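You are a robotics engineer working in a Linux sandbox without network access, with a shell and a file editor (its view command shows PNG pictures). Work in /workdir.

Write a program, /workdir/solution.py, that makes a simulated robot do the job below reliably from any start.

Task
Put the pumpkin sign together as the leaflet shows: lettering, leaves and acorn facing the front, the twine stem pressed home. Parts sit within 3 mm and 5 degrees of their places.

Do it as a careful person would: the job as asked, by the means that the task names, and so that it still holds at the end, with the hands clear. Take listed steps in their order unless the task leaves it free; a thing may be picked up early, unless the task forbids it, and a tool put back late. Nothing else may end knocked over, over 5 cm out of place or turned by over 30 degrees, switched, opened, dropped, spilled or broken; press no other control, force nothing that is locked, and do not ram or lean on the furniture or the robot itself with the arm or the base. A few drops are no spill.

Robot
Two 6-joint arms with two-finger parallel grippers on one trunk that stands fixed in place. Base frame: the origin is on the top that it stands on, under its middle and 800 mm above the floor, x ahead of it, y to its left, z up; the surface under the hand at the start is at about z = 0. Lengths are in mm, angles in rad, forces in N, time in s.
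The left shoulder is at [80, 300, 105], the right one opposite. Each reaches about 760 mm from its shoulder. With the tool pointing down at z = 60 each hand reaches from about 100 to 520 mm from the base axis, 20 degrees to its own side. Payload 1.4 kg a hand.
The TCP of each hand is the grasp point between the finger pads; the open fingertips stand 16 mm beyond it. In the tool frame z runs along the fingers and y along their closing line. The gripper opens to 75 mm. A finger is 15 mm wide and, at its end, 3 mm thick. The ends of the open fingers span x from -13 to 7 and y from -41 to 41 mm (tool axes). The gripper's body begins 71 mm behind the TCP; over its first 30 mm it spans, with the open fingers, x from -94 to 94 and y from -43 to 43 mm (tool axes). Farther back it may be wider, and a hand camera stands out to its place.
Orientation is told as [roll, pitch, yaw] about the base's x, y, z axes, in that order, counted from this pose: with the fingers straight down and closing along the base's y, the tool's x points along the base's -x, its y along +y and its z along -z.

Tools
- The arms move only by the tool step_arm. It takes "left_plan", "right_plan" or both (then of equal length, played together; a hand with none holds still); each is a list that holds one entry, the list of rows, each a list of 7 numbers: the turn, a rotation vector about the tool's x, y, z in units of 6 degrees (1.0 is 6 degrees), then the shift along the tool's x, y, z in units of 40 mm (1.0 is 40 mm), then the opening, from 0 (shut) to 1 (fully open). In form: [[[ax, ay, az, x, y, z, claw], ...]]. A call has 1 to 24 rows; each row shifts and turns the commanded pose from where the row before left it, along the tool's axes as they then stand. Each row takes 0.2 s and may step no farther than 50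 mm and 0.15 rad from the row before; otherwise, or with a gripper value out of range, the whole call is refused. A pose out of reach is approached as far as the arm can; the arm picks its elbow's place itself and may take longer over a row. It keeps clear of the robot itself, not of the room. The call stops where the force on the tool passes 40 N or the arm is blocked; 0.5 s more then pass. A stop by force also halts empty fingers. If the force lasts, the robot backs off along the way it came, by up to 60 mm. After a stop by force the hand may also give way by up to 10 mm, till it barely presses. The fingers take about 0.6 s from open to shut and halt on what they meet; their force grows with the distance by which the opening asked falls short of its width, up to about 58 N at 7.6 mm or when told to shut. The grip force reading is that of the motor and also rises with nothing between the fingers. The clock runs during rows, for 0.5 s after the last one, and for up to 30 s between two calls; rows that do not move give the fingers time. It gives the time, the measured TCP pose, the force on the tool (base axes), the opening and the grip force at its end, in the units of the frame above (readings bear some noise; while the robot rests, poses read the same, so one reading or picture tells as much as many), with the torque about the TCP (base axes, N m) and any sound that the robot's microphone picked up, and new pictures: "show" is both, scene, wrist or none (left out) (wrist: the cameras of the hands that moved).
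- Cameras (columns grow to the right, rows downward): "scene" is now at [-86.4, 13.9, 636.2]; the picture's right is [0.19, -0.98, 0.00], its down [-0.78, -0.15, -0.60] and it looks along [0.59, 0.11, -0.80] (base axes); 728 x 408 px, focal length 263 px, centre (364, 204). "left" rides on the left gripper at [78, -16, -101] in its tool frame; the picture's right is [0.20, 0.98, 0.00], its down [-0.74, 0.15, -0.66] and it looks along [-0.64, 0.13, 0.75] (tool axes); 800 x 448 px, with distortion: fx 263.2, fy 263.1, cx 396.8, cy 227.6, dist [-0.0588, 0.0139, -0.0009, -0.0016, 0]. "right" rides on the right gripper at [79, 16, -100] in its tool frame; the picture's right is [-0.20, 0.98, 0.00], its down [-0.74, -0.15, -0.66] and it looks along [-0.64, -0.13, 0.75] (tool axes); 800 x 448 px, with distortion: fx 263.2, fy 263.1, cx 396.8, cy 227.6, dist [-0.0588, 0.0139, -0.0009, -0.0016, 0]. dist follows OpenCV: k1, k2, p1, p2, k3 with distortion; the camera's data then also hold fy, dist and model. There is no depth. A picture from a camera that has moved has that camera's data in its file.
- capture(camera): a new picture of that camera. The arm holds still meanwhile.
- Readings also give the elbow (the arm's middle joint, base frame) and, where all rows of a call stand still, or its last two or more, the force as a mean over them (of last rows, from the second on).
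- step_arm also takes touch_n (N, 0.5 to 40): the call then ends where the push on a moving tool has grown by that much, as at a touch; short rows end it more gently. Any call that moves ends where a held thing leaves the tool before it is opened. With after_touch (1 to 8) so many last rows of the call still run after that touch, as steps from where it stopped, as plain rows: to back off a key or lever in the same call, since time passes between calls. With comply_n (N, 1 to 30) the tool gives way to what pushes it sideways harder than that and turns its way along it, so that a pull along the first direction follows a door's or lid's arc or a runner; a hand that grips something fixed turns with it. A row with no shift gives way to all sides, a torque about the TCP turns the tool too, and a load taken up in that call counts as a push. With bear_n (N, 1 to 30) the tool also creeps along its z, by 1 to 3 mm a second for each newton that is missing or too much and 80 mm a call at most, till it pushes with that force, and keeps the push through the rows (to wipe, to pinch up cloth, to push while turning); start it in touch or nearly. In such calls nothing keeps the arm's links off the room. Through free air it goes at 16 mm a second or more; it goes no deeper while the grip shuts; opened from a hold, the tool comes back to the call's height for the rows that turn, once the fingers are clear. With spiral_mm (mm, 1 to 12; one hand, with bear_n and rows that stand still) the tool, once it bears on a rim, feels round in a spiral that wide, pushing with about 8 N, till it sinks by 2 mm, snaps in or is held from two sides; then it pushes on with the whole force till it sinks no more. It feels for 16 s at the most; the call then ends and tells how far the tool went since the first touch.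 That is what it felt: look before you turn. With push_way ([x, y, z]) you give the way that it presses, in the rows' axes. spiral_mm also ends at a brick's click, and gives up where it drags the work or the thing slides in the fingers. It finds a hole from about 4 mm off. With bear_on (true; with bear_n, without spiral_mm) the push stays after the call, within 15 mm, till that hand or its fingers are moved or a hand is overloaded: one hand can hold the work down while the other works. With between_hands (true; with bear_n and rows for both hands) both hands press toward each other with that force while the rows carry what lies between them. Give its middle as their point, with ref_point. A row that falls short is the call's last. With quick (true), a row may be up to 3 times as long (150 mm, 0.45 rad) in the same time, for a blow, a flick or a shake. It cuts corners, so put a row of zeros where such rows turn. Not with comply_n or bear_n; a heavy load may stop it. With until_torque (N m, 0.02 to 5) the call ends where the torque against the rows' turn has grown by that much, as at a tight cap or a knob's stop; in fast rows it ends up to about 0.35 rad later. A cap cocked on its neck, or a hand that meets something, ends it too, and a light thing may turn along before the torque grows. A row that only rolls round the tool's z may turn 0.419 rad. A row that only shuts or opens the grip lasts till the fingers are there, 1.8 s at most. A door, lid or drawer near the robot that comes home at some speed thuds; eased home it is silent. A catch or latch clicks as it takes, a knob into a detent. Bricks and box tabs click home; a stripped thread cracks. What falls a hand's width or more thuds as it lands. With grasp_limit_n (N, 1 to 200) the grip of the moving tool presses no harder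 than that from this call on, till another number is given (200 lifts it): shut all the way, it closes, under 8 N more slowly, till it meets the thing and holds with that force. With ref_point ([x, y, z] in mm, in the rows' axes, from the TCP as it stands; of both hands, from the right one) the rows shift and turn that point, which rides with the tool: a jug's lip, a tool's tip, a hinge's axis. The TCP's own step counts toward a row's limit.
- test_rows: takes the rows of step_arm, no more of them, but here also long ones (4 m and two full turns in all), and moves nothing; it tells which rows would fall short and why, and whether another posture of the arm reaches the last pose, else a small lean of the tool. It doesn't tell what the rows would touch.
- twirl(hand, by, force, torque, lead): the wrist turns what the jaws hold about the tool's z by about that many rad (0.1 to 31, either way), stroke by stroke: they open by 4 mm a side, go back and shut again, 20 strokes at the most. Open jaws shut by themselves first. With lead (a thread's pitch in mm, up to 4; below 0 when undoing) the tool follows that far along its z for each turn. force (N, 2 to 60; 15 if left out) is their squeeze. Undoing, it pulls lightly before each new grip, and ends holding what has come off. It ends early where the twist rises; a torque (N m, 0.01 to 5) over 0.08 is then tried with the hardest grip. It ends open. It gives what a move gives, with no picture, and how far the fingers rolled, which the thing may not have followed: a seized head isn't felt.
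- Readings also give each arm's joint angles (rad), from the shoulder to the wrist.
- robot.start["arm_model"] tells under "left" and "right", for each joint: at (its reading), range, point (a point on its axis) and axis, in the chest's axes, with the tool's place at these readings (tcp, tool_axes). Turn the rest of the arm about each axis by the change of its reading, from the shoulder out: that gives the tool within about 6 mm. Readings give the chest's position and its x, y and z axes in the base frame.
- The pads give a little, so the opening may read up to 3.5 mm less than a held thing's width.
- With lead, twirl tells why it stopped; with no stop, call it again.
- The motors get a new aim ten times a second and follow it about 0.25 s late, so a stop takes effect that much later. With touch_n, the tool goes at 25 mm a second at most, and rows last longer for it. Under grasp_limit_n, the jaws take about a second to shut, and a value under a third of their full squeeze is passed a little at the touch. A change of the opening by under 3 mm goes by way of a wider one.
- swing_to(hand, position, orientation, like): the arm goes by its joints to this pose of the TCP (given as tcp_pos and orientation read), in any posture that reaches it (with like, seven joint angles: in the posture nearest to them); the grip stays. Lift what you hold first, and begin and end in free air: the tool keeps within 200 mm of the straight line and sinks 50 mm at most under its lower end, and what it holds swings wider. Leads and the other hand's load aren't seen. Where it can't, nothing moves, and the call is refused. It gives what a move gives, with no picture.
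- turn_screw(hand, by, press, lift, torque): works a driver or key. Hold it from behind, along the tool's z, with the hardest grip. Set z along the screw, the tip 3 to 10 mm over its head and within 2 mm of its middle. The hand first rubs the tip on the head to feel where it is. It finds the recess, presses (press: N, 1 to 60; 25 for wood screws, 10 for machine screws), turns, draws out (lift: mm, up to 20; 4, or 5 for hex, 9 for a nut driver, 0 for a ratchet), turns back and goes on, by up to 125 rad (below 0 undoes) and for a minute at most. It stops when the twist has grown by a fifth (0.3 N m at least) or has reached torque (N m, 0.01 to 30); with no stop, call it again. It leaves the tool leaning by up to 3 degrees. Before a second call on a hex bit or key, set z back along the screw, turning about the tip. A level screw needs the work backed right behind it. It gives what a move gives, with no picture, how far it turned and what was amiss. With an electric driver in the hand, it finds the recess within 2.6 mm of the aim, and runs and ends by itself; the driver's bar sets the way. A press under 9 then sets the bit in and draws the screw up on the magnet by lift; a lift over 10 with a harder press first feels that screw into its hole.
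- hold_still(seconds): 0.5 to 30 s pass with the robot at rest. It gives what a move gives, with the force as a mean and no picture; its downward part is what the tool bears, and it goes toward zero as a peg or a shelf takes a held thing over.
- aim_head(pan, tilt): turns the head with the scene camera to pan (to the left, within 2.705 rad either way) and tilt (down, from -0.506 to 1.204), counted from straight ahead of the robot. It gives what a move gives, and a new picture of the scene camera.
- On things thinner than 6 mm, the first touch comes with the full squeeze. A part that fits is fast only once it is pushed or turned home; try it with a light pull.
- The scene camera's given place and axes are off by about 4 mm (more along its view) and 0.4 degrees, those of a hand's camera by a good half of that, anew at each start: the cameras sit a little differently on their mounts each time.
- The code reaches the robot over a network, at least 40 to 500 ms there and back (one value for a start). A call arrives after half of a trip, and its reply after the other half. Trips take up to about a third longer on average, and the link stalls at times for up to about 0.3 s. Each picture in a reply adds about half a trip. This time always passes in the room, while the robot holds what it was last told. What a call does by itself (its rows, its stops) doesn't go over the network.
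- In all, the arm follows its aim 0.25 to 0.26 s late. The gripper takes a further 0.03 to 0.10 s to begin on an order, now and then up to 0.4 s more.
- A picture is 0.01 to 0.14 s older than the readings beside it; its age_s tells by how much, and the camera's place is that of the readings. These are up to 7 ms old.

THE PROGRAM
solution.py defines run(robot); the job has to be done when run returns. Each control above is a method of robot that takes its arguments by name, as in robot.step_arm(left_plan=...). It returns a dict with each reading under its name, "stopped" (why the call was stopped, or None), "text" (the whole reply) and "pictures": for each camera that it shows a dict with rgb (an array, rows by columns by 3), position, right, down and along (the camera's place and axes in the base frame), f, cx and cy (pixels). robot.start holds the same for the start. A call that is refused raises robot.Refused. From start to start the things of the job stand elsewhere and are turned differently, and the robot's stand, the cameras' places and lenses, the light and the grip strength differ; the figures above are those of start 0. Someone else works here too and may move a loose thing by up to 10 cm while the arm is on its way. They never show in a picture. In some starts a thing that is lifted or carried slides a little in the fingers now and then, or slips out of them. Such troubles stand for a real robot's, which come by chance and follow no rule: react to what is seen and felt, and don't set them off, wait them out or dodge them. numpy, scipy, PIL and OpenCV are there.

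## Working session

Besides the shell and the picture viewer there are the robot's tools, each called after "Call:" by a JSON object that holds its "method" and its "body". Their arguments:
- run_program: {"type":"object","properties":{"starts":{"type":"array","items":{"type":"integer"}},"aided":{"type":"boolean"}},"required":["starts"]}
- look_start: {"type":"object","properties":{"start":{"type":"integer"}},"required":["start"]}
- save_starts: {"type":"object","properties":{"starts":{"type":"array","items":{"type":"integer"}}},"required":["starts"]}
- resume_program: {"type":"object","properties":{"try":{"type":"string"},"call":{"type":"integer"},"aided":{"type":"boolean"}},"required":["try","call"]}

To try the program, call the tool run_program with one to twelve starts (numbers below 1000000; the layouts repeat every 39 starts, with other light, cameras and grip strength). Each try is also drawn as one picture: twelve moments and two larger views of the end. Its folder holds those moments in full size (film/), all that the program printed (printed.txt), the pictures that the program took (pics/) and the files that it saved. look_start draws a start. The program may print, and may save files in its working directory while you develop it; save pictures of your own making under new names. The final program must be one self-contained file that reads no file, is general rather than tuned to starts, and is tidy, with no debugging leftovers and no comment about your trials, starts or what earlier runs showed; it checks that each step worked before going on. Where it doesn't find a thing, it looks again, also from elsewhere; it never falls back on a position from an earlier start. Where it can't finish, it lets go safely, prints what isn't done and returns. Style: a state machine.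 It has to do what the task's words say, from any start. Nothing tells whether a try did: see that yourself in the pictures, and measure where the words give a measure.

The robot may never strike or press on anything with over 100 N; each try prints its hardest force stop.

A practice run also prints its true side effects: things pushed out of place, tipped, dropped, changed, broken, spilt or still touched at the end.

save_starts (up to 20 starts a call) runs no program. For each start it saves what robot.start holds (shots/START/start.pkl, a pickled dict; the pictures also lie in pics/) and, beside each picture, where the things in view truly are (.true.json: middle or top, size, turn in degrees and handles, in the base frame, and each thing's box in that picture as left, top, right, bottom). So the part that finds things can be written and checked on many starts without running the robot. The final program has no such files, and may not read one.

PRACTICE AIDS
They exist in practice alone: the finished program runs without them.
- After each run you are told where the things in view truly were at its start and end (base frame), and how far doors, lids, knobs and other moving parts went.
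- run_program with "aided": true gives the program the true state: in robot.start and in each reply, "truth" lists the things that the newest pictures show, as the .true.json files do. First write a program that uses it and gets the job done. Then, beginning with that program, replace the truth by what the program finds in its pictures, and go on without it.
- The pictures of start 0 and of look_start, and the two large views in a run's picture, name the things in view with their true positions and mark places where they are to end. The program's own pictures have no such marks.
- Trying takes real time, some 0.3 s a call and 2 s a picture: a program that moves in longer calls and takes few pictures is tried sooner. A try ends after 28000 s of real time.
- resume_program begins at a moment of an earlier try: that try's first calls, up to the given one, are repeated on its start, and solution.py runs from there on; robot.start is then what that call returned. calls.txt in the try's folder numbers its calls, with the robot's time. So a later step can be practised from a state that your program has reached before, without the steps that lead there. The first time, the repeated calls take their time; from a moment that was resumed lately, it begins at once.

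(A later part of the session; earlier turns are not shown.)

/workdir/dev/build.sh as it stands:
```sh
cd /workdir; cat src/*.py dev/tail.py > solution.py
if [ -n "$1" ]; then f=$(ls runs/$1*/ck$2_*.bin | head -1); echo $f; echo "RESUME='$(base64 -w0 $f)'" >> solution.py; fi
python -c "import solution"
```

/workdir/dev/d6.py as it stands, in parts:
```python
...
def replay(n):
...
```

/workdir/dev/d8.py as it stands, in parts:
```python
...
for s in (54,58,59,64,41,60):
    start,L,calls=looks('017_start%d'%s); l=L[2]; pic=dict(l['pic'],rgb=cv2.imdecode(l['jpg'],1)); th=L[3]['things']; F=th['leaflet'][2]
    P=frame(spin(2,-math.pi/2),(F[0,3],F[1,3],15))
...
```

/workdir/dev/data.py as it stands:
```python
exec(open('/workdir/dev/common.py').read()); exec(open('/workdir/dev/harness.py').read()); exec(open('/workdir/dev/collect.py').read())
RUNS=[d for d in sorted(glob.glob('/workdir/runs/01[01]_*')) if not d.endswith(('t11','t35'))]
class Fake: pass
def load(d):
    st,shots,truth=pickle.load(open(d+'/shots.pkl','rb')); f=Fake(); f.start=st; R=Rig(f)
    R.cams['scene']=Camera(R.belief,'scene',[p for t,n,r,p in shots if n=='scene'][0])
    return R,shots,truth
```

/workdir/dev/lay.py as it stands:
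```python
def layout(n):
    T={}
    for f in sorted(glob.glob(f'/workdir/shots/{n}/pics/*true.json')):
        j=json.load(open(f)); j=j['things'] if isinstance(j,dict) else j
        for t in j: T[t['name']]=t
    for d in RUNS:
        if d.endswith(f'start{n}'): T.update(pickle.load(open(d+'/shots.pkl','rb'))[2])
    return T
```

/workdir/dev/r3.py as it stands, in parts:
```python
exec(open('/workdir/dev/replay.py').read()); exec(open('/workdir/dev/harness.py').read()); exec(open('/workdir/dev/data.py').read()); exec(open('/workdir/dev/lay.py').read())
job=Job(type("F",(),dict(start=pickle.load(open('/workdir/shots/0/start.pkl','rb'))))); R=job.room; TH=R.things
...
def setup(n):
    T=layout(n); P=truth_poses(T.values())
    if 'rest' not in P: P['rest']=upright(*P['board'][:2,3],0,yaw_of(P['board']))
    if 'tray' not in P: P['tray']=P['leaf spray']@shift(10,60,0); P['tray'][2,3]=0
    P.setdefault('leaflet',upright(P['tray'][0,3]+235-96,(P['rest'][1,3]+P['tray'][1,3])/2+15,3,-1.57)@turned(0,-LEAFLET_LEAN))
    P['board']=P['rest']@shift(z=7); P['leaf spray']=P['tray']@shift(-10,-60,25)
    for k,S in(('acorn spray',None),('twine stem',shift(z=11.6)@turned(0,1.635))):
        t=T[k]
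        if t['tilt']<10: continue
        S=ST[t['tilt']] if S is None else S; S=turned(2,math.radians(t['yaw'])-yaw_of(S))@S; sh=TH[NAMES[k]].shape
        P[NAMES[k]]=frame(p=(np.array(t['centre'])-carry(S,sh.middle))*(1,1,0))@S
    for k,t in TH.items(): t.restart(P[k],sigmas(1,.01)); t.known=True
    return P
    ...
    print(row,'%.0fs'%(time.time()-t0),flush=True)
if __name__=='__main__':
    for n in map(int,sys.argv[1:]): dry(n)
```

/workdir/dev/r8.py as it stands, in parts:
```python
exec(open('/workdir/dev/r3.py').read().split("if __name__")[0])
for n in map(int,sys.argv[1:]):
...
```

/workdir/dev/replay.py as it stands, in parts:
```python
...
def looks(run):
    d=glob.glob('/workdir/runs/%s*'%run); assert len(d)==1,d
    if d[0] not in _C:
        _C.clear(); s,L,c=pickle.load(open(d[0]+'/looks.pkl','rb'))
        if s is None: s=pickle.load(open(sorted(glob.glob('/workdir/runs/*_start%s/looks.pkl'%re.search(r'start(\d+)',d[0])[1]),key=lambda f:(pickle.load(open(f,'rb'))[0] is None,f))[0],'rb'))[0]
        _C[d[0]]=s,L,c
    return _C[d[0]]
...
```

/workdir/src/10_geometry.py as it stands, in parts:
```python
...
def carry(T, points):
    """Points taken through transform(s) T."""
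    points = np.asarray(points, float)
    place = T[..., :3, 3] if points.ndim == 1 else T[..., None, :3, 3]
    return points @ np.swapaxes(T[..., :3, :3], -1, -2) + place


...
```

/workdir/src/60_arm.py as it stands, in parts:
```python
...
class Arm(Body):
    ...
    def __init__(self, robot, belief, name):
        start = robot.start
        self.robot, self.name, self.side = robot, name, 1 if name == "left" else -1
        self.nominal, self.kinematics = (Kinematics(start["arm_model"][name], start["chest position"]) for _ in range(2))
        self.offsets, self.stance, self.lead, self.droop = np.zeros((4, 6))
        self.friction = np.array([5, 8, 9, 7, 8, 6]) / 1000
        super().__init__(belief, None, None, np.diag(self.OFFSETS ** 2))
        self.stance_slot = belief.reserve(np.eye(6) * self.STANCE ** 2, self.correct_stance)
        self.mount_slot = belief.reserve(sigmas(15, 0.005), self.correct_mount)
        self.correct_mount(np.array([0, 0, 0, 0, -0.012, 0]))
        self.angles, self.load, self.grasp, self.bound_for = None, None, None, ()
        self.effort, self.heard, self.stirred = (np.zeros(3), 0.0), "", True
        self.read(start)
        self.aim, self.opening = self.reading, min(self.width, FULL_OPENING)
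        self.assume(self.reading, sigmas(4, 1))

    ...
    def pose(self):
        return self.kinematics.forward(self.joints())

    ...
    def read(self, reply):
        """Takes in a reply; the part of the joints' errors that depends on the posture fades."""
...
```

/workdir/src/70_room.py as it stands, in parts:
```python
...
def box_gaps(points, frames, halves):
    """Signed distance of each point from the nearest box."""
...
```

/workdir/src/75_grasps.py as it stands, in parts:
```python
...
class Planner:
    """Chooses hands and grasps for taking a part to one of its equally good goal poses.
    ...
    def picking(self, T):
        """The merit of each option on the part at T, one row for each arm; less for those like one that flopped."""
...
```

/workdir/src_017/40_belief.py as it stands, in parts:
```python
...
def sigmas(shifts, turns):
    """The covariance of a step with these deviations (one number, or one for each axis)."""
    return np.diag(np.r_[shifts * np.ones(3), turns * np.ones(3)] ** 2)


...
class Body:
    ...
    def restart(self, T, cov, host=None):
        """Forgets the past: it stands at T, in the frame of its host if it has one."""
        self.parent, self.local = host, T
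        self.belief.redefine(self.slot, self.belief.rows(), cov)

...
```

```bash
cd /workdir && cat > dev/r9.py <<'E'
exec(open('/workdir/dev/r3.py').read().split("if __name__")[0])
def rep(tag):
    t=TH['stem']; d=carry(t.pose(),t.shape.points); M=Planner(R,t,[t.pose()]).picking(t.pose())
    print(tag,t.pose()[:3,3].round(),t.pose()[:3,2].round(2),{k:round(float(box_gaps(d,TH[k].pose()@TH[k].shape.boxes,TH[k].shape.halves).min()),1) for k in('leaflet','tray','acorn spray')},TH['leaflet'].pose()[:3,3].round(),'best %.1f'%M.max(),(M>.6).sum())
for n,s,c in((6,45,203),(15,54,225),(25,64,174)):
    setup(n); rep(n); start,L,calls=looks('017_start%d'%s); l=[l for l in L if l['call']>c][0]
    for k,t in TH.items():
        kn,p,loc,_=l['things'][k]; t.restart(loc,sigmas(1,.01),TH.get(p))
    rep(s)
E
python dev/r9.py
```

```text
6 [ 400. -238.   12.] [-0.67 -0.74 -0.06] {'leaflet': 14.4, 'tray': 6.1, 'acorn spray': -1.1} [ 424. -138.    3.] best -inf 0
45 [ 392. -259.   12.] [ 0.66  0.75 -0.06] {'leaflet': 6.6, 'tray': 9.3, 'acorn spray': -3.7} [ 434. -139.    4.] best -inf 0
15 [ 511. -206.   12.] [-0.99  0.09 -0.06] {'leaflet': -12.3, 'tray': 31.4, 'acorn spray': 186.2} [473.   3.   3.] best -inf 0
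54 [ 492. -184.   10.] [ 1.    0.03 -0.07] {'leaflet': 3.8, 'tray': 32.4, 'acorn spray': 209.4} [487.  37.   3.] best 1.6 9
25 [ 478. -334.   12.] [-0.98  0.21 -0.06] {'leaflet': -29.0, 'tray': 22.8, 'acorn spray': 56.3} [ 445. -146.    3.] best -inf 0
64 [ 438. -338.   10.] [ 0.98 -0.15 -0.09] {'leaflet': 27.0, 'tray': 22.6, 'acorn spray': 53.4} [470. -99.   0.] best 2.3 11
```

```bash
cd /workdir && sh dev/build.sh
```

```text
(no output)
```

Call:
{"method": "run_program", "body": {"starts": [97,99,75,76,61,66,93,49]}}

```text
start 97: the program ran to its end; ended at 1400 s after 1062 calls; force stops 0; side effects: none; picture: runs/018_start97/film.png
truly, at the start (base frame, mm): slotted sign foot middle [212.0, 188.0, 16.0], turned 124.0 degrees; pumpkin-shaped sign board middle [286.0, 437.0, 87.0], turned -92.0 degrees; acorn spray middle [113.0, -41.0, 16.0], turned -55.0 degrees; leaf spray middle [230.0, -55.0, 51.0], turned -90.0 degrees; twine stem middle [340.0, 0.0, 39.0], turned 0.0 degrees; fabric maple leaf middle [352.0, -252.0, 0.0], its own corners [[369.0, -292.0, 0.0], [373.0, -214.0, 0.0], [329.0, -208.0, 0.0], [324.0, -293.0, 0.0]], 100% lying open; fabric maple leaf middle [467.0, -285.0, 0.0], its own corners [[488.0, -324.0, 0.0], [485.0, -245.0, 0.0], [440.0, -244.0, 0.0], [443.0, -329.0, 0.0]], 100% lying open; sign leaflet middle [504.0, 138.0, 133.0], turned -90.0 degrees; fabric maple leaf middle [397.0, -387.0, 0.0], its own corners [[402.0, -431.0, 0.0], [429.0, -357.0, 0.0], [388.0, -338.0, 0.0], [358.0, -418.0, 0.0]], 100% lying open; fabric maple leaf middle [282.0, -351.0, 0.0], its own corners [[284.0, -395.0, 0.0], [316.0, -322.0, 0.0], [276.0, -301.0, 0.0], [242.0, -380.0, 0.0]], 100% lying open; fabric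 maple leaf middle [515.0, -419.0, 0.0], its own corners [[482.0, -390.0, 0.0], [512.0, -463.0, 0.0], [555.0, -448.0, 0.0], [522.0, -369.0, 0.0]], 100% lying open; large pine cone middle [575.0, -234.0, 31.0], turned 0.0 degrees; fabric maple leaf middle [215.0, -263.0, 0.0], its own corners [[256.0, -249.0, 0.0], [178.0, -239.0, 0.0], [169.0, -283.0, 0.0], [254.0, -294.0, 0.0]], 100% lying open; large pine cone middle [620.0, -306.0, 33.0], turned 70.0 degrees; large pine cone middle [605.0, -400.0, 35.0], turned 140.0 degrees; sign rest middle [286.0, 437.0, 14.0], turned -92.0 degrees
truly, at the end (base frame, mm): slotted sign foot middle [132.0, 96.0, 16.0], turned 89.0 degrees; pumpkin-shaped sign board middle [131.0, 95.0, 92.0], turned -91.0 degrees; acorn spray middle [314.0, 86.0, 16.0], turned -37.0 degrees; leaf spray middle [230.0, -55.0, 51.0], turned -90.0 degrees; twine stem middle [131.0, 95.0, 178.0], turned 10.0 degrees; sign rest middle [288.0, 444.0, 14.0], turned -92.0 degrees; fabric maple leaf middle [209.0, -458.0, 0.0], its own corners [[252.0, -459.0, 0.0], [183.0, -422.0, 0.0], [159.0, -460.0, 0.0], [235.0, -500.0, 0.0]], 100% lying open; fabric maple leaf middle [282.0, -351.0, 0.0], its own corners [[284.0, -395.0, 0.0], [316.0, -322.0, 0.0], [276.0, -301.0, 0.0], [242.0, -380.0, 0.0]], 100% lying open; mini pumpkin middle [280.0, 645.0, 36.0], turned -5.0 degrees; fabric maple leaf middle [215.0, -263.0, 0.0], its own corners [[256.0, -249.0, 0.0], [178.0, -239.0, 0.0], [169.0, -283.0, 0.0], [254.0, -294.0, 0.0]], 100% lying open; fabric maple leaf middle [397.0, -387.0, 0.0], its own corners [[402.0, -431.0, 0.0], [429.0, -357.0, 0.0], [388.0, -338.0, 0.0], [358.0, -418.0, 0.0]], 100% lying open; tall foam gourd middle [270.0, 717.0,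 75.0], turned -76.0 degrees; fabric maple leaf middle [352.0, -252.0, 0.0], its own corners [[369.0, -292.0, 0.0], [373.0, -214.0, 0.0], [329.0, -208.0, 0.0], [324.0, -293.0, 0.0]], 100% lying open; wooden crate middle [250.0, 710.0, 55.0], turned 0.0 degrees
truly, parts that move: middle bench drawer slides from 0 (shut) to 360 (open) mm: 0 at the start, 0 to 0 on the way, 0 at the end; lantern door turns from 0 (shut) to 120 (open) degrees: 0 at the start, 0 to 0 on the way, 0 at the end; left bench drawer slides from 0 (shut) to 360 (open) mm: 0 at the start, 0 to 0 on the way, 0 at the end; right bench drawer slides from 0 (shut) to 360 (open) mm: 0 at the start, 0 to 0 on the way, 0 at the end
the foot has moved
the board does not go in
the right arm was stopped: stopped in row 6 (right hand): the arm was blocked; the commanded pose is now the measured one
something is in the way of the right hand
something is in the way of the left hand
something is in the way of the right hand
something is in the way of the right hand
something is in the way of the right hand
Not in place: acorn spray, leaf spray
real 2149 cpu 189 {'aim_head': 3, 'step_arm': 1269, 'hold_still': 212, 'capture': 426}

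start 99: the program ran to its end; ended at 901 s after 601 calls; force stops 0; side effects: none; picture: runs/018_start99/film.png
truly, at the start (base frame, mm): slotted sign foot middle [267.0, 204.0, 16.0], turned -135.0 degrees; pumpkin-shaped sign board middle [307.0, 465.0, 87.0], turned -86.0 degrees; acorn spray middle [188.0, 19.0, 16.0], turned -115.0 degrees; leaf spray middle [293.0, 3.0, 51.0], turned -98.0 degrees; twine stem middle [421.0, 126.0, 11.0], turned -13.0 degrees; fabric maple leaf middle [447.0, -337.0, 0.0], its own corners [[452.0, -381.0, 0.0], [479.0, -307.0, 0.0], [438.0, -288.0, 0.0], [408.0, -368.0, 0.0]], 100% lying open; fabric maple leaf middle [332.0, -301.0, 0.0], its own corners [[334.0, -345.0, 0.0], [366.0, -272.0, 0.0], [326.0, -251.0, 0.0], [292.0, -330.0, 0.0]], 100% lying open; fabric maple leaf middle [402.0, -202.0, 0.0], its own corners [[419.0, -242.0, 0.0], [423.0, -164.0, 0.0], [379.0, -158.0, 0.0], [374.0, -243.0, 0.0]], 100% lying open; fabric maple leaf middle [517.0, -235.0, 0.0], its own corners [[538.0, -274.0, 0.0], [535.0, -195.0, 0.0], [490.0, -194.0, 0.0], [493.0, -279.0, 0.0]], 100% lying open; fabric maple leaf middle [265.0, -213.0, 0.0], its own corners [[306.0, -199.0, 0.0], [228.0, -189.0, 0.0], [219.0, -233.0, 0.0], [304.0, -244.0, 0.0]], 100% lying open; sign leaflet middle [578.0, 181.0, 133.0], turned -89.0 degrees; sign rest middle [307.0, 465.0, 14.0], turned -86.0 degrees; fabric maple leaf middle [259.0, -408.0, 0.0], its own corners [[302.0, -409.0, 0.0], [233.0, -372.0, 0.0], [209.0, -410.0, 0.0], [285.0, -450.0, 0.0]], 100% lying open; fabric maple leaf middle [565.0, -369.0, 0.0], its own corners [[532.0, -340.0, 0.0], [562.0, -413.0, 0.0], [605.0, -398.0, 0.0], [572.0, -319.0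, 0.0]], 100% lying open; large pine cone middle [625.0, -184.0, 31.0], turned 0.0 degrees; large pine cone middle [655.0, -350.0, 35.0], turned 140.0 degrees
truly, at the end (base frame, mm): slotted sign foot middle [190.0, 88.0, 16.0], turned 90.0 degrees; pumpkin-shaped sign board middle [190.0, 87.0, 92.0], turned -90.0 degrees; acorn spray middle [183.0, 143.0, 198.0], turned -90.0 degrees; leaf spray middle [189.0, 32.0, 198.0], turned -90.0 degrees; twine stem middle [190.0, 87.0, 178.0], turned -107.0 degrees; sign rest middle [307.0, 465.0, 14.0], turned -86.0 degrees; fabric maple leaf middle [259.0, -408.0, 0.0], its own corners [[302.0, -409.0, 0.0], [233.0, -372.0, 0.0], [209.0, -410.0, 0.0], [285.0, -450.0, 0.0]], 100% lying open; fabric maple leaf middle [332.0, -301.0, 0.0], its own corners [[334.0, -345.0, 0.0], [366.0, -272.0, 0.0], [326.0, -251.0, 0.0], [292.0, -330.0, 0.0]], 100% lying open; fabric maple leaf middle [265.0, -213.0, 0.0], its own corners [[306.0, -199.0, 0.0], [228.0, -189.0, 0.0], [219.0, -233.0, 0.0], [304.0, -244.0, 0.0]], 100% lying open; fabric maple leaf middle [447.0, -337.0, 0.0], its own corners [[452.0, -381.0, 0.0], [479.0, -307.0, 0.0], [438.0, -288.0, 0.0], [408.0, -368.0, 0.0]], 100% lying open; fabric maple leaf middle [402.0, -202.0, 0.0], its own corners [[419.0, -242.0, 0.0], [423.0, -164.0, 0.0], [379.0, -158.0, 0.0], [374.0, -243.0, 0.0]], 100% lying open
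truly, parts that move: middle bench drawer slides from 0 (shut) to 360 (open) mm: 0 at the start, 0 to 0 on the way, 0 at the end; lantern door turns from 0 (shut) to 120 (open) degrees: 0 at the start, 0 to 0 on the way, 0 at the end; right bench drawer slides from 0 (shut) to 360 (open) mm: 0 at the start, 0 to 0 on the way, 0 at the end
the foot has moved
The sign is put together.
real 1404 cpu 149 {'aim_head': 3, 'step_arm': 786, 'hold_still': 132, 'capture': 271}

start 75: the program ran to its end; ended at 634 s after 268 calls; force stops 0; side effects: sg board is still touched; picture: runs/018_start75/film.png
truly, at the start (base frame, mm): slotted sign foot middle [338.0, 255.0, 16.0], turned -27.0 degrees; pumpkin-shaped sign board middle [308.0, 476.0, 87.0], turned -97.0 degrees; acorn spray middle [496.0, -96.0, 16.0], turned -20.0 degrees; leaf spray middle [248.0, 25.0, 51.0], turned -76.0 degrees; twine stem middle [341.0, 104.0, 39.0], turned 14.0 degrees; fabric maple leaf middle [447.0, -337.0, 0.0], its own corners [[452.0, -381.0, 0.0], [479.0, -307.0, 0.0], [438.0, -288.0, 0.0], [408.0, -368.0, 0.0]], 100% lying open; fabric maple leaf middle [332.0, -301.0, 0.0], its own corners [[334.0, -345.0, 0.0], [366.0, -272.0, 0.0], [326.0, -251.0, 0.0], [292.0, -330.0, 0.0]], 100% lying open; fabric maple leaf middle [402.0, -202.0, 0.0], its own corners [[419.0, -242.0, 0.0], [423.0, -164.0, 0.0], [379.0, -158.0, 0.0], [374.0, -243.0, 0.0]], 100% lying open; fabric maple leaf middle [517.0, -235.0, 0.0], its own corners [[538.0, -274.0, 0.0], [535.0, -195.0, 0.0], [490.0, -194.0, 0.0], [493.0, -279.0, 0.0]], 100% lying open; fabric maple leaf middle [265.0, -213.0, 0.0], its own corners [[306.0, -199.0, 0.0], [228.0, -189.0, 0.0], [219.0,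 -233.0, 0.0], [304.0, -244.0, 0.0]], 100% lying open; sign leaflet middle [579.0, 206.0, 133.0], turned -88.0 degrees; fabric maple leaf middle [259.0, -408.0, 0.0], its own corners [[302.0, -409.0, 0.0], [233.0, -372.0, 0.0], [209.0, -410.0, 0.0], [285.0, -450.0, 0.0]], 100% lying open; fabric maple leaf middle [565.0, -369.0, 0.0], its own corners [[532.0, -340.0, 0.0], [562.0, -413.0, 0.0], [605.0, -398.0, 0.0], [572.0, -319.0, 0.0]], 100% lying open; sign rest middle [308.0, 477.0, 14.0], turned -97.0 degrees; large pine cone middle [625.0, -184.0, 31.0], turned 0.0 degrees; large pine cone middle [655.0, -350.0, 35.0], turned 140.0 degrees
truly, at the end (base frame, mm): slotted sign foot middle [132.0, -2.0, 16.0], turned -90.0 degrees; pumpkin-shaped sign board middle [128.0, -2.0, 166.0], turned -92.0 degrees; leaf spray middle [245.0, 25.0, 51.0], turned -75.0 degrees; twine stem middle [338.0, 104.0, 39.0], turned 14.0 degrees; sign trimmings board middle [303.0, 39.0, 13.0], turned -76.0 degrees; fabric maple leaf middle [265.0, -213.0, 0.0], its own corners [[306.0, -199.0, 0.0], [228.0, -189.0, 0.0], [219.0, -233.0, 0.0], [304.0, -244.0, 0.0]], 100% lying open; middle bench drawer middle [157.0, 210.0, -131.0], slid to 0.0 (shut 0.0, open 360.0); sign rest middle [506.0, -44.0, 28.0], turned 111.0 degrees; sign leaflet middle [614.0, 215.0, 133.0], turned -80.0 degrees; fabric maple leaf middle [402.0, -202.0, 0.0], its own corners [[419.0, -242.0, 0.0], [423.0, -164.0, 0.0], [379.0, -158.0, 0.0], [374.0, -243.0, 0.0]], 100% lying open; fabric maple leaf middle [332.0, -301.0, 0.0], its own corners [[334.0, -345.0, 0.0], [366.0, -272.0, 0.0], [326.0, -251.0, 0.0], [292.0, -330.0, 0.0]], 100% lying open
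truly, parts that move: middle bench drawer slides from 0 (shut) to 360 (open) mm: 0 at the start, 0 to 0 on the way, 0 at the end; lantern door turns from 0 (shut) to 120 (open) degrees: 0 at the start, 0 to 0 on the way, 0 at the end; right bench drawer slides from 0 (shut) to 360 (open) mm: 0 at the start, 0 to 0 on the way, 0 at the end
something is in the way of the right hand
something is in the way of the right hand
the board is not to be seen in the hand
the left arm was stopped: out of reach
the right arm was stopped: out of reach
the left arm was stopped: out of reach
the right arm was stopped: out of reach
the left arm was stopped: out of reach
the left arm was stopped: out of reach
the left arm was stopped: out of reach
the left arm was stopped: out of reach
Not in place: board, stem, acorn spray, leaf spray
real 969 cpu 99 {'aim_head': 3, 'step_arm': 612, 'hold_still': 87, 'capture': 105}

start 76: the program ran to its end; ended at 1063 s after 514 calls; force stops 1, the hardest at 40 N; side effects: none; picture: runs/018_start76/film.png
truly, at the start (base frame, mm): slotted sign foot middle [239.0, 218.0, 16.0], turned 22.0 degrees; pumpkin-shaped sign board middle [307.0, 446.0, 87.0], turned -101.0 degrees; acorn spray middle [157.0, -62.0, 16.0], turned -91.0 degrees; leaf spray middle [300.0, 3.0, 51.0], turned -87.0 degrees; twine stem middle [385.0, 138.0, 10.0], turned 178.0 degrees; fabric maple leaf middle [447.0, -337.0, 0.0], its own corners [[452.0, -381.0, 0.0], [479.0, -307.0, 0.0], [438.0, -288.0, 0.0], [408.0, -368.0, 0.0]], 100% lying open; fabric maple leaf middle [332.0, -301.0, 0.0], its own corners [[334.0, -345.0, 0.0], [366.0, -272.0, 0.0], [326.0, -251.0, 0.0], [292.0, -330.0, 0.0]], 100% lying open; fabric maple leaf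 middle [402.0, -202.0, 0.0], its own corners [[419.0, -242.0, 0.0], [423.0, -164.0, 0.0], [379.0, -158.0, 0.0], [374.0, -243.0, 0.0]], 100% lying open; fabric maple leaf middle [517.0, -235.0, 0.0], its own corners [[538.0, -274.0, 0.0], [535.0, -195.0, 0.0], [490.0, -194.0, 0.0], [493.0, -279.0, 0.0]], 100% lying open; fabric maple leaf middle [265.0, -213.0, 0.0], its own corners [[306.0, -199.0, 0.0], [228.0, -189.0, 0.0], [219.0, -233.0, 0.0], [304.0, -244.0, 0.0]], 100% lying open; sign leaflet middle [583.0, 219.0, 133.0], turned -90.0 degrees; sign rest middle [307.0, 446.0, 14.0], turned -101.0 degrees; fabric maple leaf middle [259.0, -408.0, 0.0], its own corners [[302.0, -409.0, 0.0], [233.0, -372.0, 0.0], [209.0, -410.0, 0.0], [285.0, -450.0, 0.0]], 100% lying open; fabric maple leaf middle [565.0, -369.0, 0.0], its own corners [[532.0, -340.0, 0.0], [562.0, -413.0, 0.0], [605.0, -398.0, 0.0], [572.0, -319.0, 0.0]], 100% lying open; large pine cone middle [625.0, -184.0, 31.0], turned 0.0 degrees; large pine cone middle [655.0, -350.0, 35.0], turned 140.0 degrees
truly, at the end (base frame, mm): slotted sign foot middle [190.0, -1.0, 16.0], turned -90.0 degrees; pumpkin-shaped sign board middle [225.0, 405.0, 33.0], turned -102.0 degrees; acorn spray middle [398.0, 247.0, 16.0], turned 18.0 degrees; leaf spray middle [300.0, 3.0, 51.0], turned -87.0 degrees; twine stem middle [385.0, 138.0, 10.0], turned 178.0 degrees; fabric maple leaf middle [259.0, -408.0, 0.0], its own corners [[302.0, -409.0, 0.0], [233.0, -372.0, 0.0], [209.0, -410.0, 0.0], [285.0, -450.0, 0.0]], 100% lying open; sign rest middle [306.0, 446.0, 14.0], turned -101.0 degrees; fabric maple leaf middle [332.0, -301.0, 0.0], its own corners [[334.0, -345.0, 0.0], [366.0, -272.0, 0.0], [326.0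, -251.0, 0.0], [292.0, -330.0, 0.0]], 100% lying open; fabric maple leaf middle [265.0, -213.0, 0.0], its own corners [[306.0, -199.0, 0.0], [228.0, -189.0, 0.0], [219.0, -233.0, 0.0], [304.0, -244.0, 0.0]], 100% lying open; fabric maple leaf middle [447.0, -337.0, 0.0], its own corners [[452.0, -381.0, 0.0], [479.0, -307.0, 0.0], [438.0, -288.0, 0.0], [408.0, -368.0, 0.0]], 100% lying open; fabric maple leaf middle [402.0, -202.0, 0.0], its own corners [[419.0, -242.0, 0.0], [423.0, -164.0, 0.0], [379.0, -158.0, 0.0], [374.0, -243.0, 0.0]], 100% lying open
truly, parts that move: lantern door turns from 0 (shut) to 120 (open) degrees: 0 at the start, 0 to 0 on the way, 0 at the end; middle bench drawer slides from 0 (shut) to 360 (open) mm: 0 at the start, 0 to 0 on the way, 0 at the end; right bench drawer slides from 0 (shut) to 360 (open) mm: 0 at the start, 0 to 0 on the way, 0 at the end; left bench drawer slides from 0 (shut) to 360 (open) mm: 0 at the start, 0 to 0 on the way, 0 at the end
the right arm was stopped: stopped in row 9 (right hand): the held thing left the tool; the commanded pose is now the measured one
the left arm was stopped: stopped in row 10 (left hand): the force on the tool passed its limit at 40 N (the readings are from after the stop); the commanded pose is now the measured one
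not to be seen: board
not to be seen: board
not to be seen: board
not to be seen: board
not to be seen: board
there is no way to pick up the board
Not in place: board, stem, acorn spray, leaf spray
real 1326 cpu 158 {'aim_head': 3, 'step_arm': 782, 'hold_still': 129, 'capture': 190}

start 61: the program ran to its end; ended at 1151 s after 634 calls; force stops 0; side effects: none; picture: runs/018_start61/film.png
truly, at the start (base frame, mm): slotted sign foot middle [247.0, 222.0, 16.0], turned -143.0 degrees; pumpkin-shaped sign board middle [312.0, 459.0, 87.0], turned -83.0 degrees; acorn spray middle [200.0, 5.0, 11.0], turned -168.0 degrees; leaf spray middle [265.0, -31.0, 51.0], turned -94.0 degrees; twine stem middle [475.0, 7.0, 10.0], turned -92.0 degrees; fabric maple leaf middle [447.0, -337.0, 0.0], its own corners [[452.0, -381.0, 0.0], [479.0, -307.0, 0.0], [438.0, -288.0, 0.0], [408.0, -368.0, 0.0]], 100% lying open; fabric maple leaf middle [332.0, -301.0, 0.0], its own corners [[334.0, -345.0, 0.0], [366.0, -272.0, 0.0], [326.0, -251.0, 0.0], [292.0, -330.0, 0.0]], 100% lying open; fabric maple leaf middle [402.0, -202.0, 0.0], its own corners [[419.0, -242.0, 0.0], [423.0, -164.0, 0.0], [379.0, -158.0, 0.0], [374.0, -243.0, 0.0]], 100% lying open; fabric maple leaf middle [517.0, -235.0, 0.0], its own corners [[538.0, -274.0, 0.0], [535.0, -195.0, 0.0], [490.0, -194.0, 0.0], [493.0, -279.0, 0.0]], 100% lying open; sign leaflet middle [587.0, 279.0, 133.0], turned -92.0 degrees; fabric maple leaf middle [265.0, -213.0, 0.0], its own corners [[306.0, -199.0, 0.0], [228.0, -189.0, 0.0], [219.0, -233.0, 0.0], [304.0, -244.0, 0.0]], 100% lying open; sign rest middle [312.0, 459.0, 14.0], turned -83.0 degrees; fabric maple leaf middle [565.0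, -369.0, 0.0], its own corners [[532.0, -340.0, 0.0], [562.0, -413.0, 0.0], [605.0, -398.0, 0.0], [572.0, -319.0, 0.0]], 100% lying open; fabric maple leaf middle [259.0, -408.0, 0.0], its own corners [[302.0, -409.0, 0.0], [233.0, -372.0, 0.0], [209.0, -410.0, 0.0], [285.0, -450.0, 0.0]], 100% lying open; large pine cone middle [625.0, -184.0, 31.0], turned 0.0 degrees; large pine cone middle [655.0, -350.0, 35.0], turned 140.0 degrees
truly, at the end (base frame, mm): slotted sign foot middle [162.0, 38.0, 16.0], turned 90.0 degrees; pumpkin-shaped sign board middle [162.0, 37.0, 92.0], turned -90.0 degrees; acorn spray middle [155.0, 93.0, 198.0], turned -90.0 degrees; leaf spray middle [162.0, -18.0, 198.0], turned -90.0 degrees; twine stem middle [162.0, 38.0, 178.0], turned -165.0 degrees; sign rest middle [312.0, 459.0, 14.0], turned -83.0 degrees; fabric maple leaf middle [259.0, -408.0, 0.0], its own corners [[302.0, -409.0, 0.0], [233.0, -372.0, 0.0], [209.0, -410.0, 0.0], [285.0, -450.0, 0.0]], 100% lying open; fabric maple leaf middle [332.0, -301.0, 0.0], its own corners [[334.0, -345.0, 0.0], [366.0, -272.0, 0.0], [326.0, -251.0, 0.0], [292.0, -330.0, 0.0]], 100% lying open; fabric maple leaf middle [265.0, -213.0, 0.0], its own corners [[306.0, -199.0, 0.0], [228.0, -189.0, 0.0], [219.0, -233.0, 0.0], [304.0, -244.0, 0.0]], 100% lying open; fabric maple leaf middle [447.0, -337.0, 0.0], its own corners [[452.0, -381.0, 0.0], [479.0, -307.0, 0.0], [438.0, -288.0, 0.0], [408.0, -368.0, 0.0]], 100% lying open; mini pumpkin middle [330.0, 695.0, 36.0], turned -5.0 degrees; fabric maple leaf middle [402.0, -202.0, 0.0], its own corners [[419.0, -242.0, 0.0], [423.0, -164.0, 0.0], [379.0, -158.0, 0.0], [374.0, -243.0, 0.0]], 100% lying open
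truly, parts that move: lantern door turns from 0 (shut) to 120 (open) degrees: 0 at the start, 0 to 0 on the way, 0 at the end; right bench drawer slides from 0 (shut) to 360 (open) mm: 0 at the start, 0 to 0 on the way, 0 at the end
The sign is put together.
real 1646 cpu 224 {'aim_head': 3, 'step_arm': 891, 'hold_still': 153, 'capture': 299}

start 66: the program ran to its end; ended at 953 s after 571 calls; force stops 0; side effects: none; picture: runs/018_start66/film.png
truly, at the start (base frame, mm): slotted sign foot middle [295.0, 223.0, 16.0], turned 159.0 degrees; pumpkin-shaped sign board middle [302.0, 438.0, 87.0], turned -78.0 degrees; acorn spray middle [211.0, 6.0, 16.0], turned -18.0 degrees; leaf spray middle [279.0, -12.0, 51.0], turned -88.0 degrees; twine stem middle [430.0, 79.0, 39.0], turned 74.0 degrees; fabric maple leaf middle [447.0, -337.0, 0.0], its own corners [[452.0, -381.0, 0.0], [479.0, -307.0, 0.0], [438.0, -288.0, 0.0], [408.0, -368.0, 0.0]], 100% lying open; fabric maple leaf middle [332.0, -301.0, 0.0], its own corners [[334.0, -345.0, 0.0], [366.0, -272.0, 0.0], [326.0, -251.0, 0.0], [292.0, -330.0, 0.0]], 100% lying open; fabric maple leaf middle [402.0, -202.0, 0.0], its own corners [[419.0, -242.0, 0.0], [423.0, -164.0, 0.0], [379.0, -158.0, 0.0], [374.0, -243.0, 0.0]], 100% lying open; sign leaflet middle [562.0, 254.0, 133.0], turned -90.0 degrees; fabric maple leaf middle [517.0, -235.0, 0.0], its own corners [[538.0, -274.0, 0.0], [535.0, -195.0, 0.0], [490.0, -194.0, 0.0], [493.0, -279.0, 0.0]], 100% lying open; fabric maple leaf middle [265.0, -213.0, 0.0], its own corners [[306.0, -199.0, 0.0], [228.0, -189.0, 0.0], [219.0, -233.0, 0.0], [304.0, -244.0, 0.0]], 100% lying open; sign rest middle [302.0, 438.0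, 14.0], turned -78.0 degrees; fabric maple leaf middle [259.0, -408.0, 0.0], its own corners [[302.0, -409.0, 0.0], [233.0, -372.0, 0.0], [209.0, -410.0, 0.0], [285.0, -450.0, 0.0]], 100% lying open; fabric maple leaf middle [565.0, -369.0, 0.0], its own corners [[532.0, -340.0, 0.0], [562.0, -413.0, 0.0], [605.0, -398.0, 0.0], [572.0, -319.0, 0.0]], 100% lying open; large pine cone middle [625.0, -184.0, 31.0], turned 0.0 degrees; large pine cone middle [655.0, -350.0, 35.0], turned 140.0 degrees
truly, at the end (base frame, mm): slotted sign foot middle [170.0, 0.0, 16.0], turned 90.0 degrees; pumpkin-shaped sign board middle [170.0, 0.0, 92.0], turned -90.0 degrees; acorn spray middle [162.0, 55.0, 198.0], turned -90.0 degrees; leaf spray middle [169.0, -56.0, 198.0], turned -90.0 degrees; twine stem middle [170.0, 0.0, 178.0], turned 32.0 degrees; sign rest middle [302.0, 438.0, 14.0], turned -78.0 degrees; fabric maple leaf middle [259.0, -408.0, 0.0], its own corners [[302.0, -409.0, 0.0], [233.0, -372.0, 0.0], [209.0, -410.0, 0.0], [285.0, -450.0, 0.0]], 100% lying open; fabric maple leaf middle [332.0, -301.0, 0.0], its own corners [[334.0, -345.0, 0.0], [366.0, -272.0, 0.0], [326.0, -251.0, 0.0], [292.0, -330.0, 0.0]], 100% lying open; fabric maple leaf middle [265.0, -213.0, 0.0], its own corners [[306.0, -199.0, 0.0], [228.0, -189.0, 0.0], [219.0, -233.0, 0.0], [304.0, -244.0, 0.0]], 100% lying open; fabric maple leaf middle [447.0, -337.0, 0.0], its own corners [[452.0, -381.0, 0.0], [479.0, -307.0, 0.0], [438.0, -288.0, 0.0], [408.0, -368.0, 0.0]], 100% lying open
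truly, parts that move: middle bench drawer slides from 0 (shut) to 360 (open) mm: 0 at the start, 0 to 0 on the way, 0 at the end; lantern door turns from 0 (shut) to 120 (open) degrees: 0 at the start, 0 to 0 on the way, 0 at the end; right bench drawer slides from 0 (shut) to 360 (open) mm: 0 at the start, 0 to 0 on the way, 0 at the end
the acorn spray is not where it was
the acorn spray is not where it was
the acorn spray is not where it was
the acorn spray is not where it was
the acorn spray is not where it was
The sign is put together.
real 1380 cpu 143 {'aim_head': 2, 'step_arm': 776, 'hold_still': 127, 'capture': 273}

start 93: the program ran to its end; ended at 803 s after 425 calls; force stops 0; side effects: none; picture: runs/018_start93/film.png
truly, at the start (base frame, mm): slotted sign foot middle [235.0, 8.0, 16.0], turned 178.0 degrees; pumpkin-shaped sign board middle [317.0, 234.0, 87.0], turned -104.0 degrees; acorn spray middle [238.0, -121.0, 16.0], turned 34.0 degrees; leaf spray middle [274.0, -253.0, 51.0], turned -94.0 degrees; twine stem middle [497.0, -205.0, 10.0], turned -95.0 degrees; sign trimmings board middle [334.0, -258.0, 13.0], turned -94.0 degrees; sign rest middle [317.0, 234.0, 14.0], turned -103.0 degrees; mini pumpkin middle [330.0, 445.0, 36.0], turned -5.0 degrees; fabric maple leaf middle [402.0, -452.0, 0.0], its own corners [[419.0, -492.0, 0.0], [423.0, -414.0, 0.0], [379.0, -408.0, 0.0], [374.0, -493.0, 0.0]], 100% lying open; mini pumpkin middle [267.0, 430.0, 36.0], turned 118.0 degrees; mini pumpkin middle [540.0, 445.0, 36.0], turned 141.0 degrees; tall foam gourd middle [320.0, 517.0, 75.0], turned -76.0 degrees; fabric maple leaf middle [265.0, -463.0, 0.0], its own corners [[306.0, -449.0, 0.0], [228.0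, -439.0, 0.0], [219.0, -483.0, 0.0], [304.0, -494.0, 0.0]], 100% lying open; wooden crate middle [300.0, 510.0, 55.0], turned 0.0 degrees; fabric maple leaf middle [517.0, -485.0, 0.0], its own corners [[538.0, -524.0, 0.0], [535.0, -445.0, 0.0], [490.0, -444.0, 0.0], [493.0, -529.0, 0.0]], 100% lying open; wooden crate middle [510.0, 510.0, 55.0], turned 0.0 degrees
truly, at the end (base frame, mm): slotted sign foot middle [241.0, -2.0, 16.0], turned 90.0 degrees; pumpkin-shaped sign board middle [241.0, -2.0, 92.0], turned -90.0 degrees; acorn spray middle [227.0, -135.0, 11.0], turned 43.0 degrees; leaf spray middle [274.0, -253.0, 51.0], turned -94.0 degrees; twine stem middle [241.0, -2.0, 178.0], turned -16.0 degrees; tall foam gourd middle [320.0, 517.0, 75.0], turned -76.0 degrees; mini pumpkin middle [267.0, 430.0, 36.0], turned 118.0 degrees; wooden crate middle [300.0, 510.0, 55.0], turned 0.0 degrees; mini pumpkin middle [330.0, 445.0, 36.0], turned -5.0 degrees; fabric maple leaf middle [265.0, -463.0, 0.0], its own corners [[306.0, -449.0, 0.0], [228.0, -439.0, 0.0], [219.0, -483.0, 0.0], [304.0, -494.0, 0.0]], 100% lying open; fabric maple leaf middle [332.0, -551.0, 0.0], its own corners [[334.0, -595.0, 0.0], [366.0, -522.0, 0.0], [326.0, -501.0, 0.0], [292.0, -580.0, 0.0]], 100% lying open; sign rest middle [317.0, 234.0, 14.0], turned -103.0 degrees; sign trimmings board middle [334.0, -258.0, 13.0], turned -94.0 degrees; fabric maple leaf middle [402.0, -452.0, 0.0], its own corners [[419.0, -492.0, 0.0], [423.0, -414.0, 0.0], [379.0, -408.0, 0.0], [374.0, -493.0, 0.0]], 100% lying open; tall foam gourd middle [490.0, 592.0, 76.0], turned 39.0 degrees; wooden crate middle [510.0, 510.0, 55.0], turned 0.0 degrees
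truly, parts that move: lantern door turns from 0 (shut) to 120 (open) degrees: 0 at the start, 0 to 0 on the way, 0 at the end
there is no way to pick up the acorn spray
there is no way to pick up the acorn spray
there is no way to pick up the acorn spray
there is no way to pick up the acorn spray
there is no way to pick up the acorn spray
there is no way to pick up the acorn spray
there is no way to pick up the acorn spray
there is no way to pick up the acorn spray
Not in place: acorn spray, leaf spray
real 1199 cpu 228 {'aim_head': 2, 'step_arm': 602, 'hold_still': 103, 'capture': 187}

start 49: the program ran to its end; ended at 337 s after 148 calls; force stops 0; side effects: sg board is still touched; picture: runs/018_start49/film.png
truly, at the start (base frame, mm): slotted sign foot middle [219.0, 136.0, 16.0], turned -67.0 degrees; pumpkin-shaped sign board middle [337.0, 365.0, 87.0], turned -84.0 degrees; acorn spray middle [355.0, 106.0, 16.0], turned -27.0 degrees; leaf spray middle [273.0, -96.0, 51.0], turned -76.0 degrees; twine stem middle [367.0, -17.0, 39.0], turned 14.0 degrees; fabric maple leaf middle [402.0, -302.0, 0.0], its own corners [[419.0, -342.0, 0.0], [423.0, -264.0, 0.0], [379.0, -258.0, 0.0], [374.0, -343.0, 0.0]], 100% lying open; sign rest middle [337.0, 366.0, 14.0], turned -84.0 degrees; fabric maple leaf middle [517.0, -335.0, 0.0], its own corners [[538.0, -374.0, 0.0], [535.0, -295.0, 0.0], [490.0, -294.0, 0.0], [493.0, -379.0, 0.0]], 100% lying open; fabric maple leaf middle [332.0, -401.0, 0.0], its own corners [[334.0, -445.0, 0.0], [366.0, -372.0, 0.0], [326.0, -351.0, 0.0], [292.0, -430.0, 0.0]], 100% lying open; fabric maple leaf middle [265.0, -313.0, 0.0], its own corners [[306.0, -299.0, 0.0], [228.0, -289.0,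 0.0], [219.0, -333.0, 0.0], [304.0, -344.0, 0.0]], 100% lying open; fabric maple leaf middle [447.0, -437.0, 0.0], its own corners [[452.0, -481.0, 0.0], [479.0, -407.0, 0.0], [438.0, -388.0, 0.0], [408.0, -468.0, 0.0]], 100% lying open; sign leaflet middle [591.0, 155.0, 133.0], turned -90.0 degrees; large pine cone middle [625.0, -284.0, 31.0], turned 0.0 degrees; sign trimmings board middle [332.0, -82.0, 13.0], turned -76.0 degrees; fabric maple leaf middle [565.0, -469.0, 0.0], its own corners [[532.0, -440.0, 0.0], [562.0, -513.0, 0.0], [605.0, -498.0, 0.0], [572.0, -419.0, 0.0]], 100% lying open; fabric maple leaf middle [259.0, -508.0, 0.0], its own corners [[302.0, -509.0, 0.0], [233.0, -472.0, 0.0], [209.0, -510.0, 0.0], [285.0, -550.0, 0.0]], 100% lying open
truly, at the end (base frame, mm): slotted sign foot middle [152.0, -1.0, 16.0], turned -90.0 degrees; pumpkin-shaped sign board middle [151.0, 1.0, 135.0], turned -90.0 degrees; acorn spray middle [355.0, 106.0, 16.0], turned -27.0 degrees; leaf spray middle [273.0, -96.0, 51.0], turned -76.0 degrees; twine stem middle [367.0, -17.0, 39.0], turned 14.0 degrees; sign trimmings board middle [332.0, -82.0, 13.0], turned -76.0 degrees; fabric maple leaf middle [402.0, -302.0, 0.0], its own corners [[419.0, -342.0, 0.0], [423.0, -264.0, 0.0], [379.0, -258.0, 0.0], [374.0, -343.0, 0.0]], 100% lying open; fabric maple leaf middle [265.0, -313.0, 0.0], its own corners [[306.0, -299.0, 0.0], [228.0, -289.0, 0.0], [219.0, -333.0, 0.0], [304.0, -344.0, 0.0]], 100% lying open; middle bench drawer middle [157.0, 110.0, -131.0], slid to 0.0 (shut 0.0, open 360.0); sign leaflet middle [591.0, 155.0, 133.0], turned -90.0 degrees; fabric maple leaf middle [517.0, -335.0, 0.0], its own corners [[538.0, -374.0, 0.0], [535.0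, -295.0, 0.0], [490.0, -294.0, 0.0], [493.0, -379.0, 0.0]], 100% lying open; fabric maple leaf middle [332.0, -401.0, 0.0], its own corners [[334.0, -445.0, 0.0], [366.0, -372.0, 0.0], [326.0, -351.0, 0.0], [292.0, -430.0, 0.0]], 100% lying open; sign rest middle [337.0, 366.0, 14.0], turned -84.0 degrees; fabric maple leaf middle [447.0, -437.0, 0.0], its own corners [[452.0, -481.0, 0.0], [479.0, -407.0, 0.0], [438.0, -388.0, 0.0], [408.0, -468.0, 0.0]], 100% lying open
truly, parts that move: middle bench drawer slides from 0 (shut) to 360 (open) mm: 0 at the start, 0 to 0 on the way, 0 at the end; lantern door turns from 0 (shut) to 120 (open) degrees: 0 at the start, 0 to 0 on the way, 0 at the end; right bench drawer slides from 0 (shut) to 360 (open) mm: 0 at the start, 0 to 0 on the way, 0 at the end
the right arm was stopped: out of reach
the left arm was stopped: out of reach
the left arm was stopped: out of reach
the left arm was stopped: out of reach
the left arm was stopped: out of reach
the left arm was stopped: out of reach
the left arm was stopped: out of reach
the left arm was stopped: out of reach
the left arm was stopped: out of reach
the left arm was stopped: out of reach
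the left arm was stopped: out of reach
Not in place: board, stem, acorn spray, leaf spray
real 555 cpu 115 {'aim_head': 3, 'step_arm': 270, 'hold_still': 40, 'capture': 56}
```

```bash
cd /workdir; grep -v settle runs/018_start49/log.txt | sed -n '/STATE fetch board/,$p' | cut -c1-180 | head -24; python - <<'E'
exec(open('/workdir/dev/replay.py').read())
start,L,calls=looks('018_start49')
k=0
for n,name,kw,r in calls:
    if 'out of reach' in r.get('text',''):
        print(n,r['text'][:420].replace('\n',' '),r['left_joint angles'],r['right_joint angles']); k+=1
        if k>2: break
print(start['arm_model']['left']['range'])
E
```

```text
 108 282 STATE fetch board
 112 291    look 28 left tray:0.99/0.35/4.6 rest:0.82/0.49/3.0 board:0.86/0.21/2.7 leafl:1.00/0.98/3.5 
 112 291 pick (np.float64(1.885931409741632), 'left', 18)
 116 298    look 29 left tray:0.95/0.35/1.0 foot:0.72/0.29/0.5 rest:0.98/0.58/1.0 board:0.83/0.25/1.1 leafl:0.98/0.84/1.6 
 121 302    look 30 left tray:0.96/0.35/1.2 foot:0.76/0.28/1.2 rest:0.94/0.44/1.0 board:0.74/0.21/0.9 leafl:1.00/0.89/0.9 
 127 309 take left board width 17.8 18 miss [ 0.37 -0.43  0.23 -0.   -0.   -0.  ]
 131 313 lifted [-0.5   0.21 26.9 ] [-2.9 -0.8 -4.3] 17.8
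 133 314    look 31 left tray:0.99/0.21/0.7 foot:0.76/0.29/0.9 board:0.74/0.15/1.9 leafl:1.00/0.89/1.6 
 133 314 STATE deliver board
 133 314 deliver 3.0
 133 314 STATE insert board
 134 314    look 32 scene tray:0.87/0.46/0.0 foot:1.00/0.55/0.1 rest:0.97/0.52/0.0 board:0.87/0.06/0.4 leafl:1.00/0.71/0.1 
 138 328 !! None None True
 138 328 TROUBLE the right arm was stopped: out of reach
 138 328 STATE recover board
 139 329 !! None None True
 139 329 TROUBLE the left arm was stopped: out of reach
 139 329 STATE recover board
 140 330 !! None None True
 140 330 TROUBLE the left arm was stopped: out of reach
 140 330 STATE recover board
 141 331 !! None None True
 141 331 TROUBLE the left arm was stopped: out of reach
 141 331 STATE recover board
138 t: 328.4 left_tcp_pos: [144.5, -74.5, 186.9] left_orientation: [0.032, -0.365, -1.565] left_wrist_force: [-0.6, 1.9, -2.4] left_wrist_torque: [-0.18, 0.02, -0.02] left_width: 17.8 left_grip_force: 52.9 left_joint angles: [1.353, 0.293, 0.0, 1.237, 1.246, 1.527, -0.199] left_elbow: [81.0, 205.9, 357.9] right_tcp_pos: [301.5, -25.4, 115.2] right_orientation: [-0.154, 0.51, -1.281] right_wrist_force: [-3.6, -2.2, -1.4]  [1.353, 0.293, 0.0, 1.237, 1.246, 1.527, -0.199] [0.511, 0.305, 0.0, 1.688, 1.199, 1.042, 1.738]
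139 t: 329.3 left_tcp_pos: [144.3, -74.0, 187.1] left_orientation: [0.032, -0.361, -1.566] left_wrist_force: [2.0, 1.0, -2.1] left_wrist_torque: [-0.2, 0.03, -0.02] left_width: 17.8 left_grip_force: 52.9 left_joint angles: [1.353, 0.295, 0.0, 1.237, 1.25, 1.527, -0.199] left_elbow: [81.0, 205.9, 357.9] left hand out of reach, approached as far as the arm can: row 1 (row 1: the arm would meet the other arm; short by 8.0 m [1.353, 0.295, 0.0, 1.237, 1.25, 1.527, -0.199] [0.511, 0.305, 0.0, 1.688, 1.197, 1.042, 1.738]
140 t: 330.2 left_tcp_pos: [144.5, -74.0, 187.1] left_orientation: [0.032, -0.361, -1.566] left_wrist_force: [0.5, 3.8, -4.3] left_wrist_torque: [-0.2, 0.02, -0.01] left_width: 17.8 left_grip_force: 52.7 left_joint angles: [1.353, 0.295, 0.0, 1.237, 1.25, 1.527, -0.199] left_elbow: [81.0, 205.9, 357.9] left hand out of reach, approached as far as the arm can: row 1 (row 1: the arm would meet the other arm; short by 12.0  [1.353, 0.295, 0.0, 1.237, 1.25, 1.527, -0.199] [0.511, 0.305, 0.0, 1.688, 1.197, 1.042, 1.738]
[[-2.58309, 3.01942], [-1.53589, 2.05949], [0.0, 0.0], [0.03491, 3.05433], [-1.53589, 1.53589], [0.03491, 3.10669], [-2.05949, 2.05949]]
```

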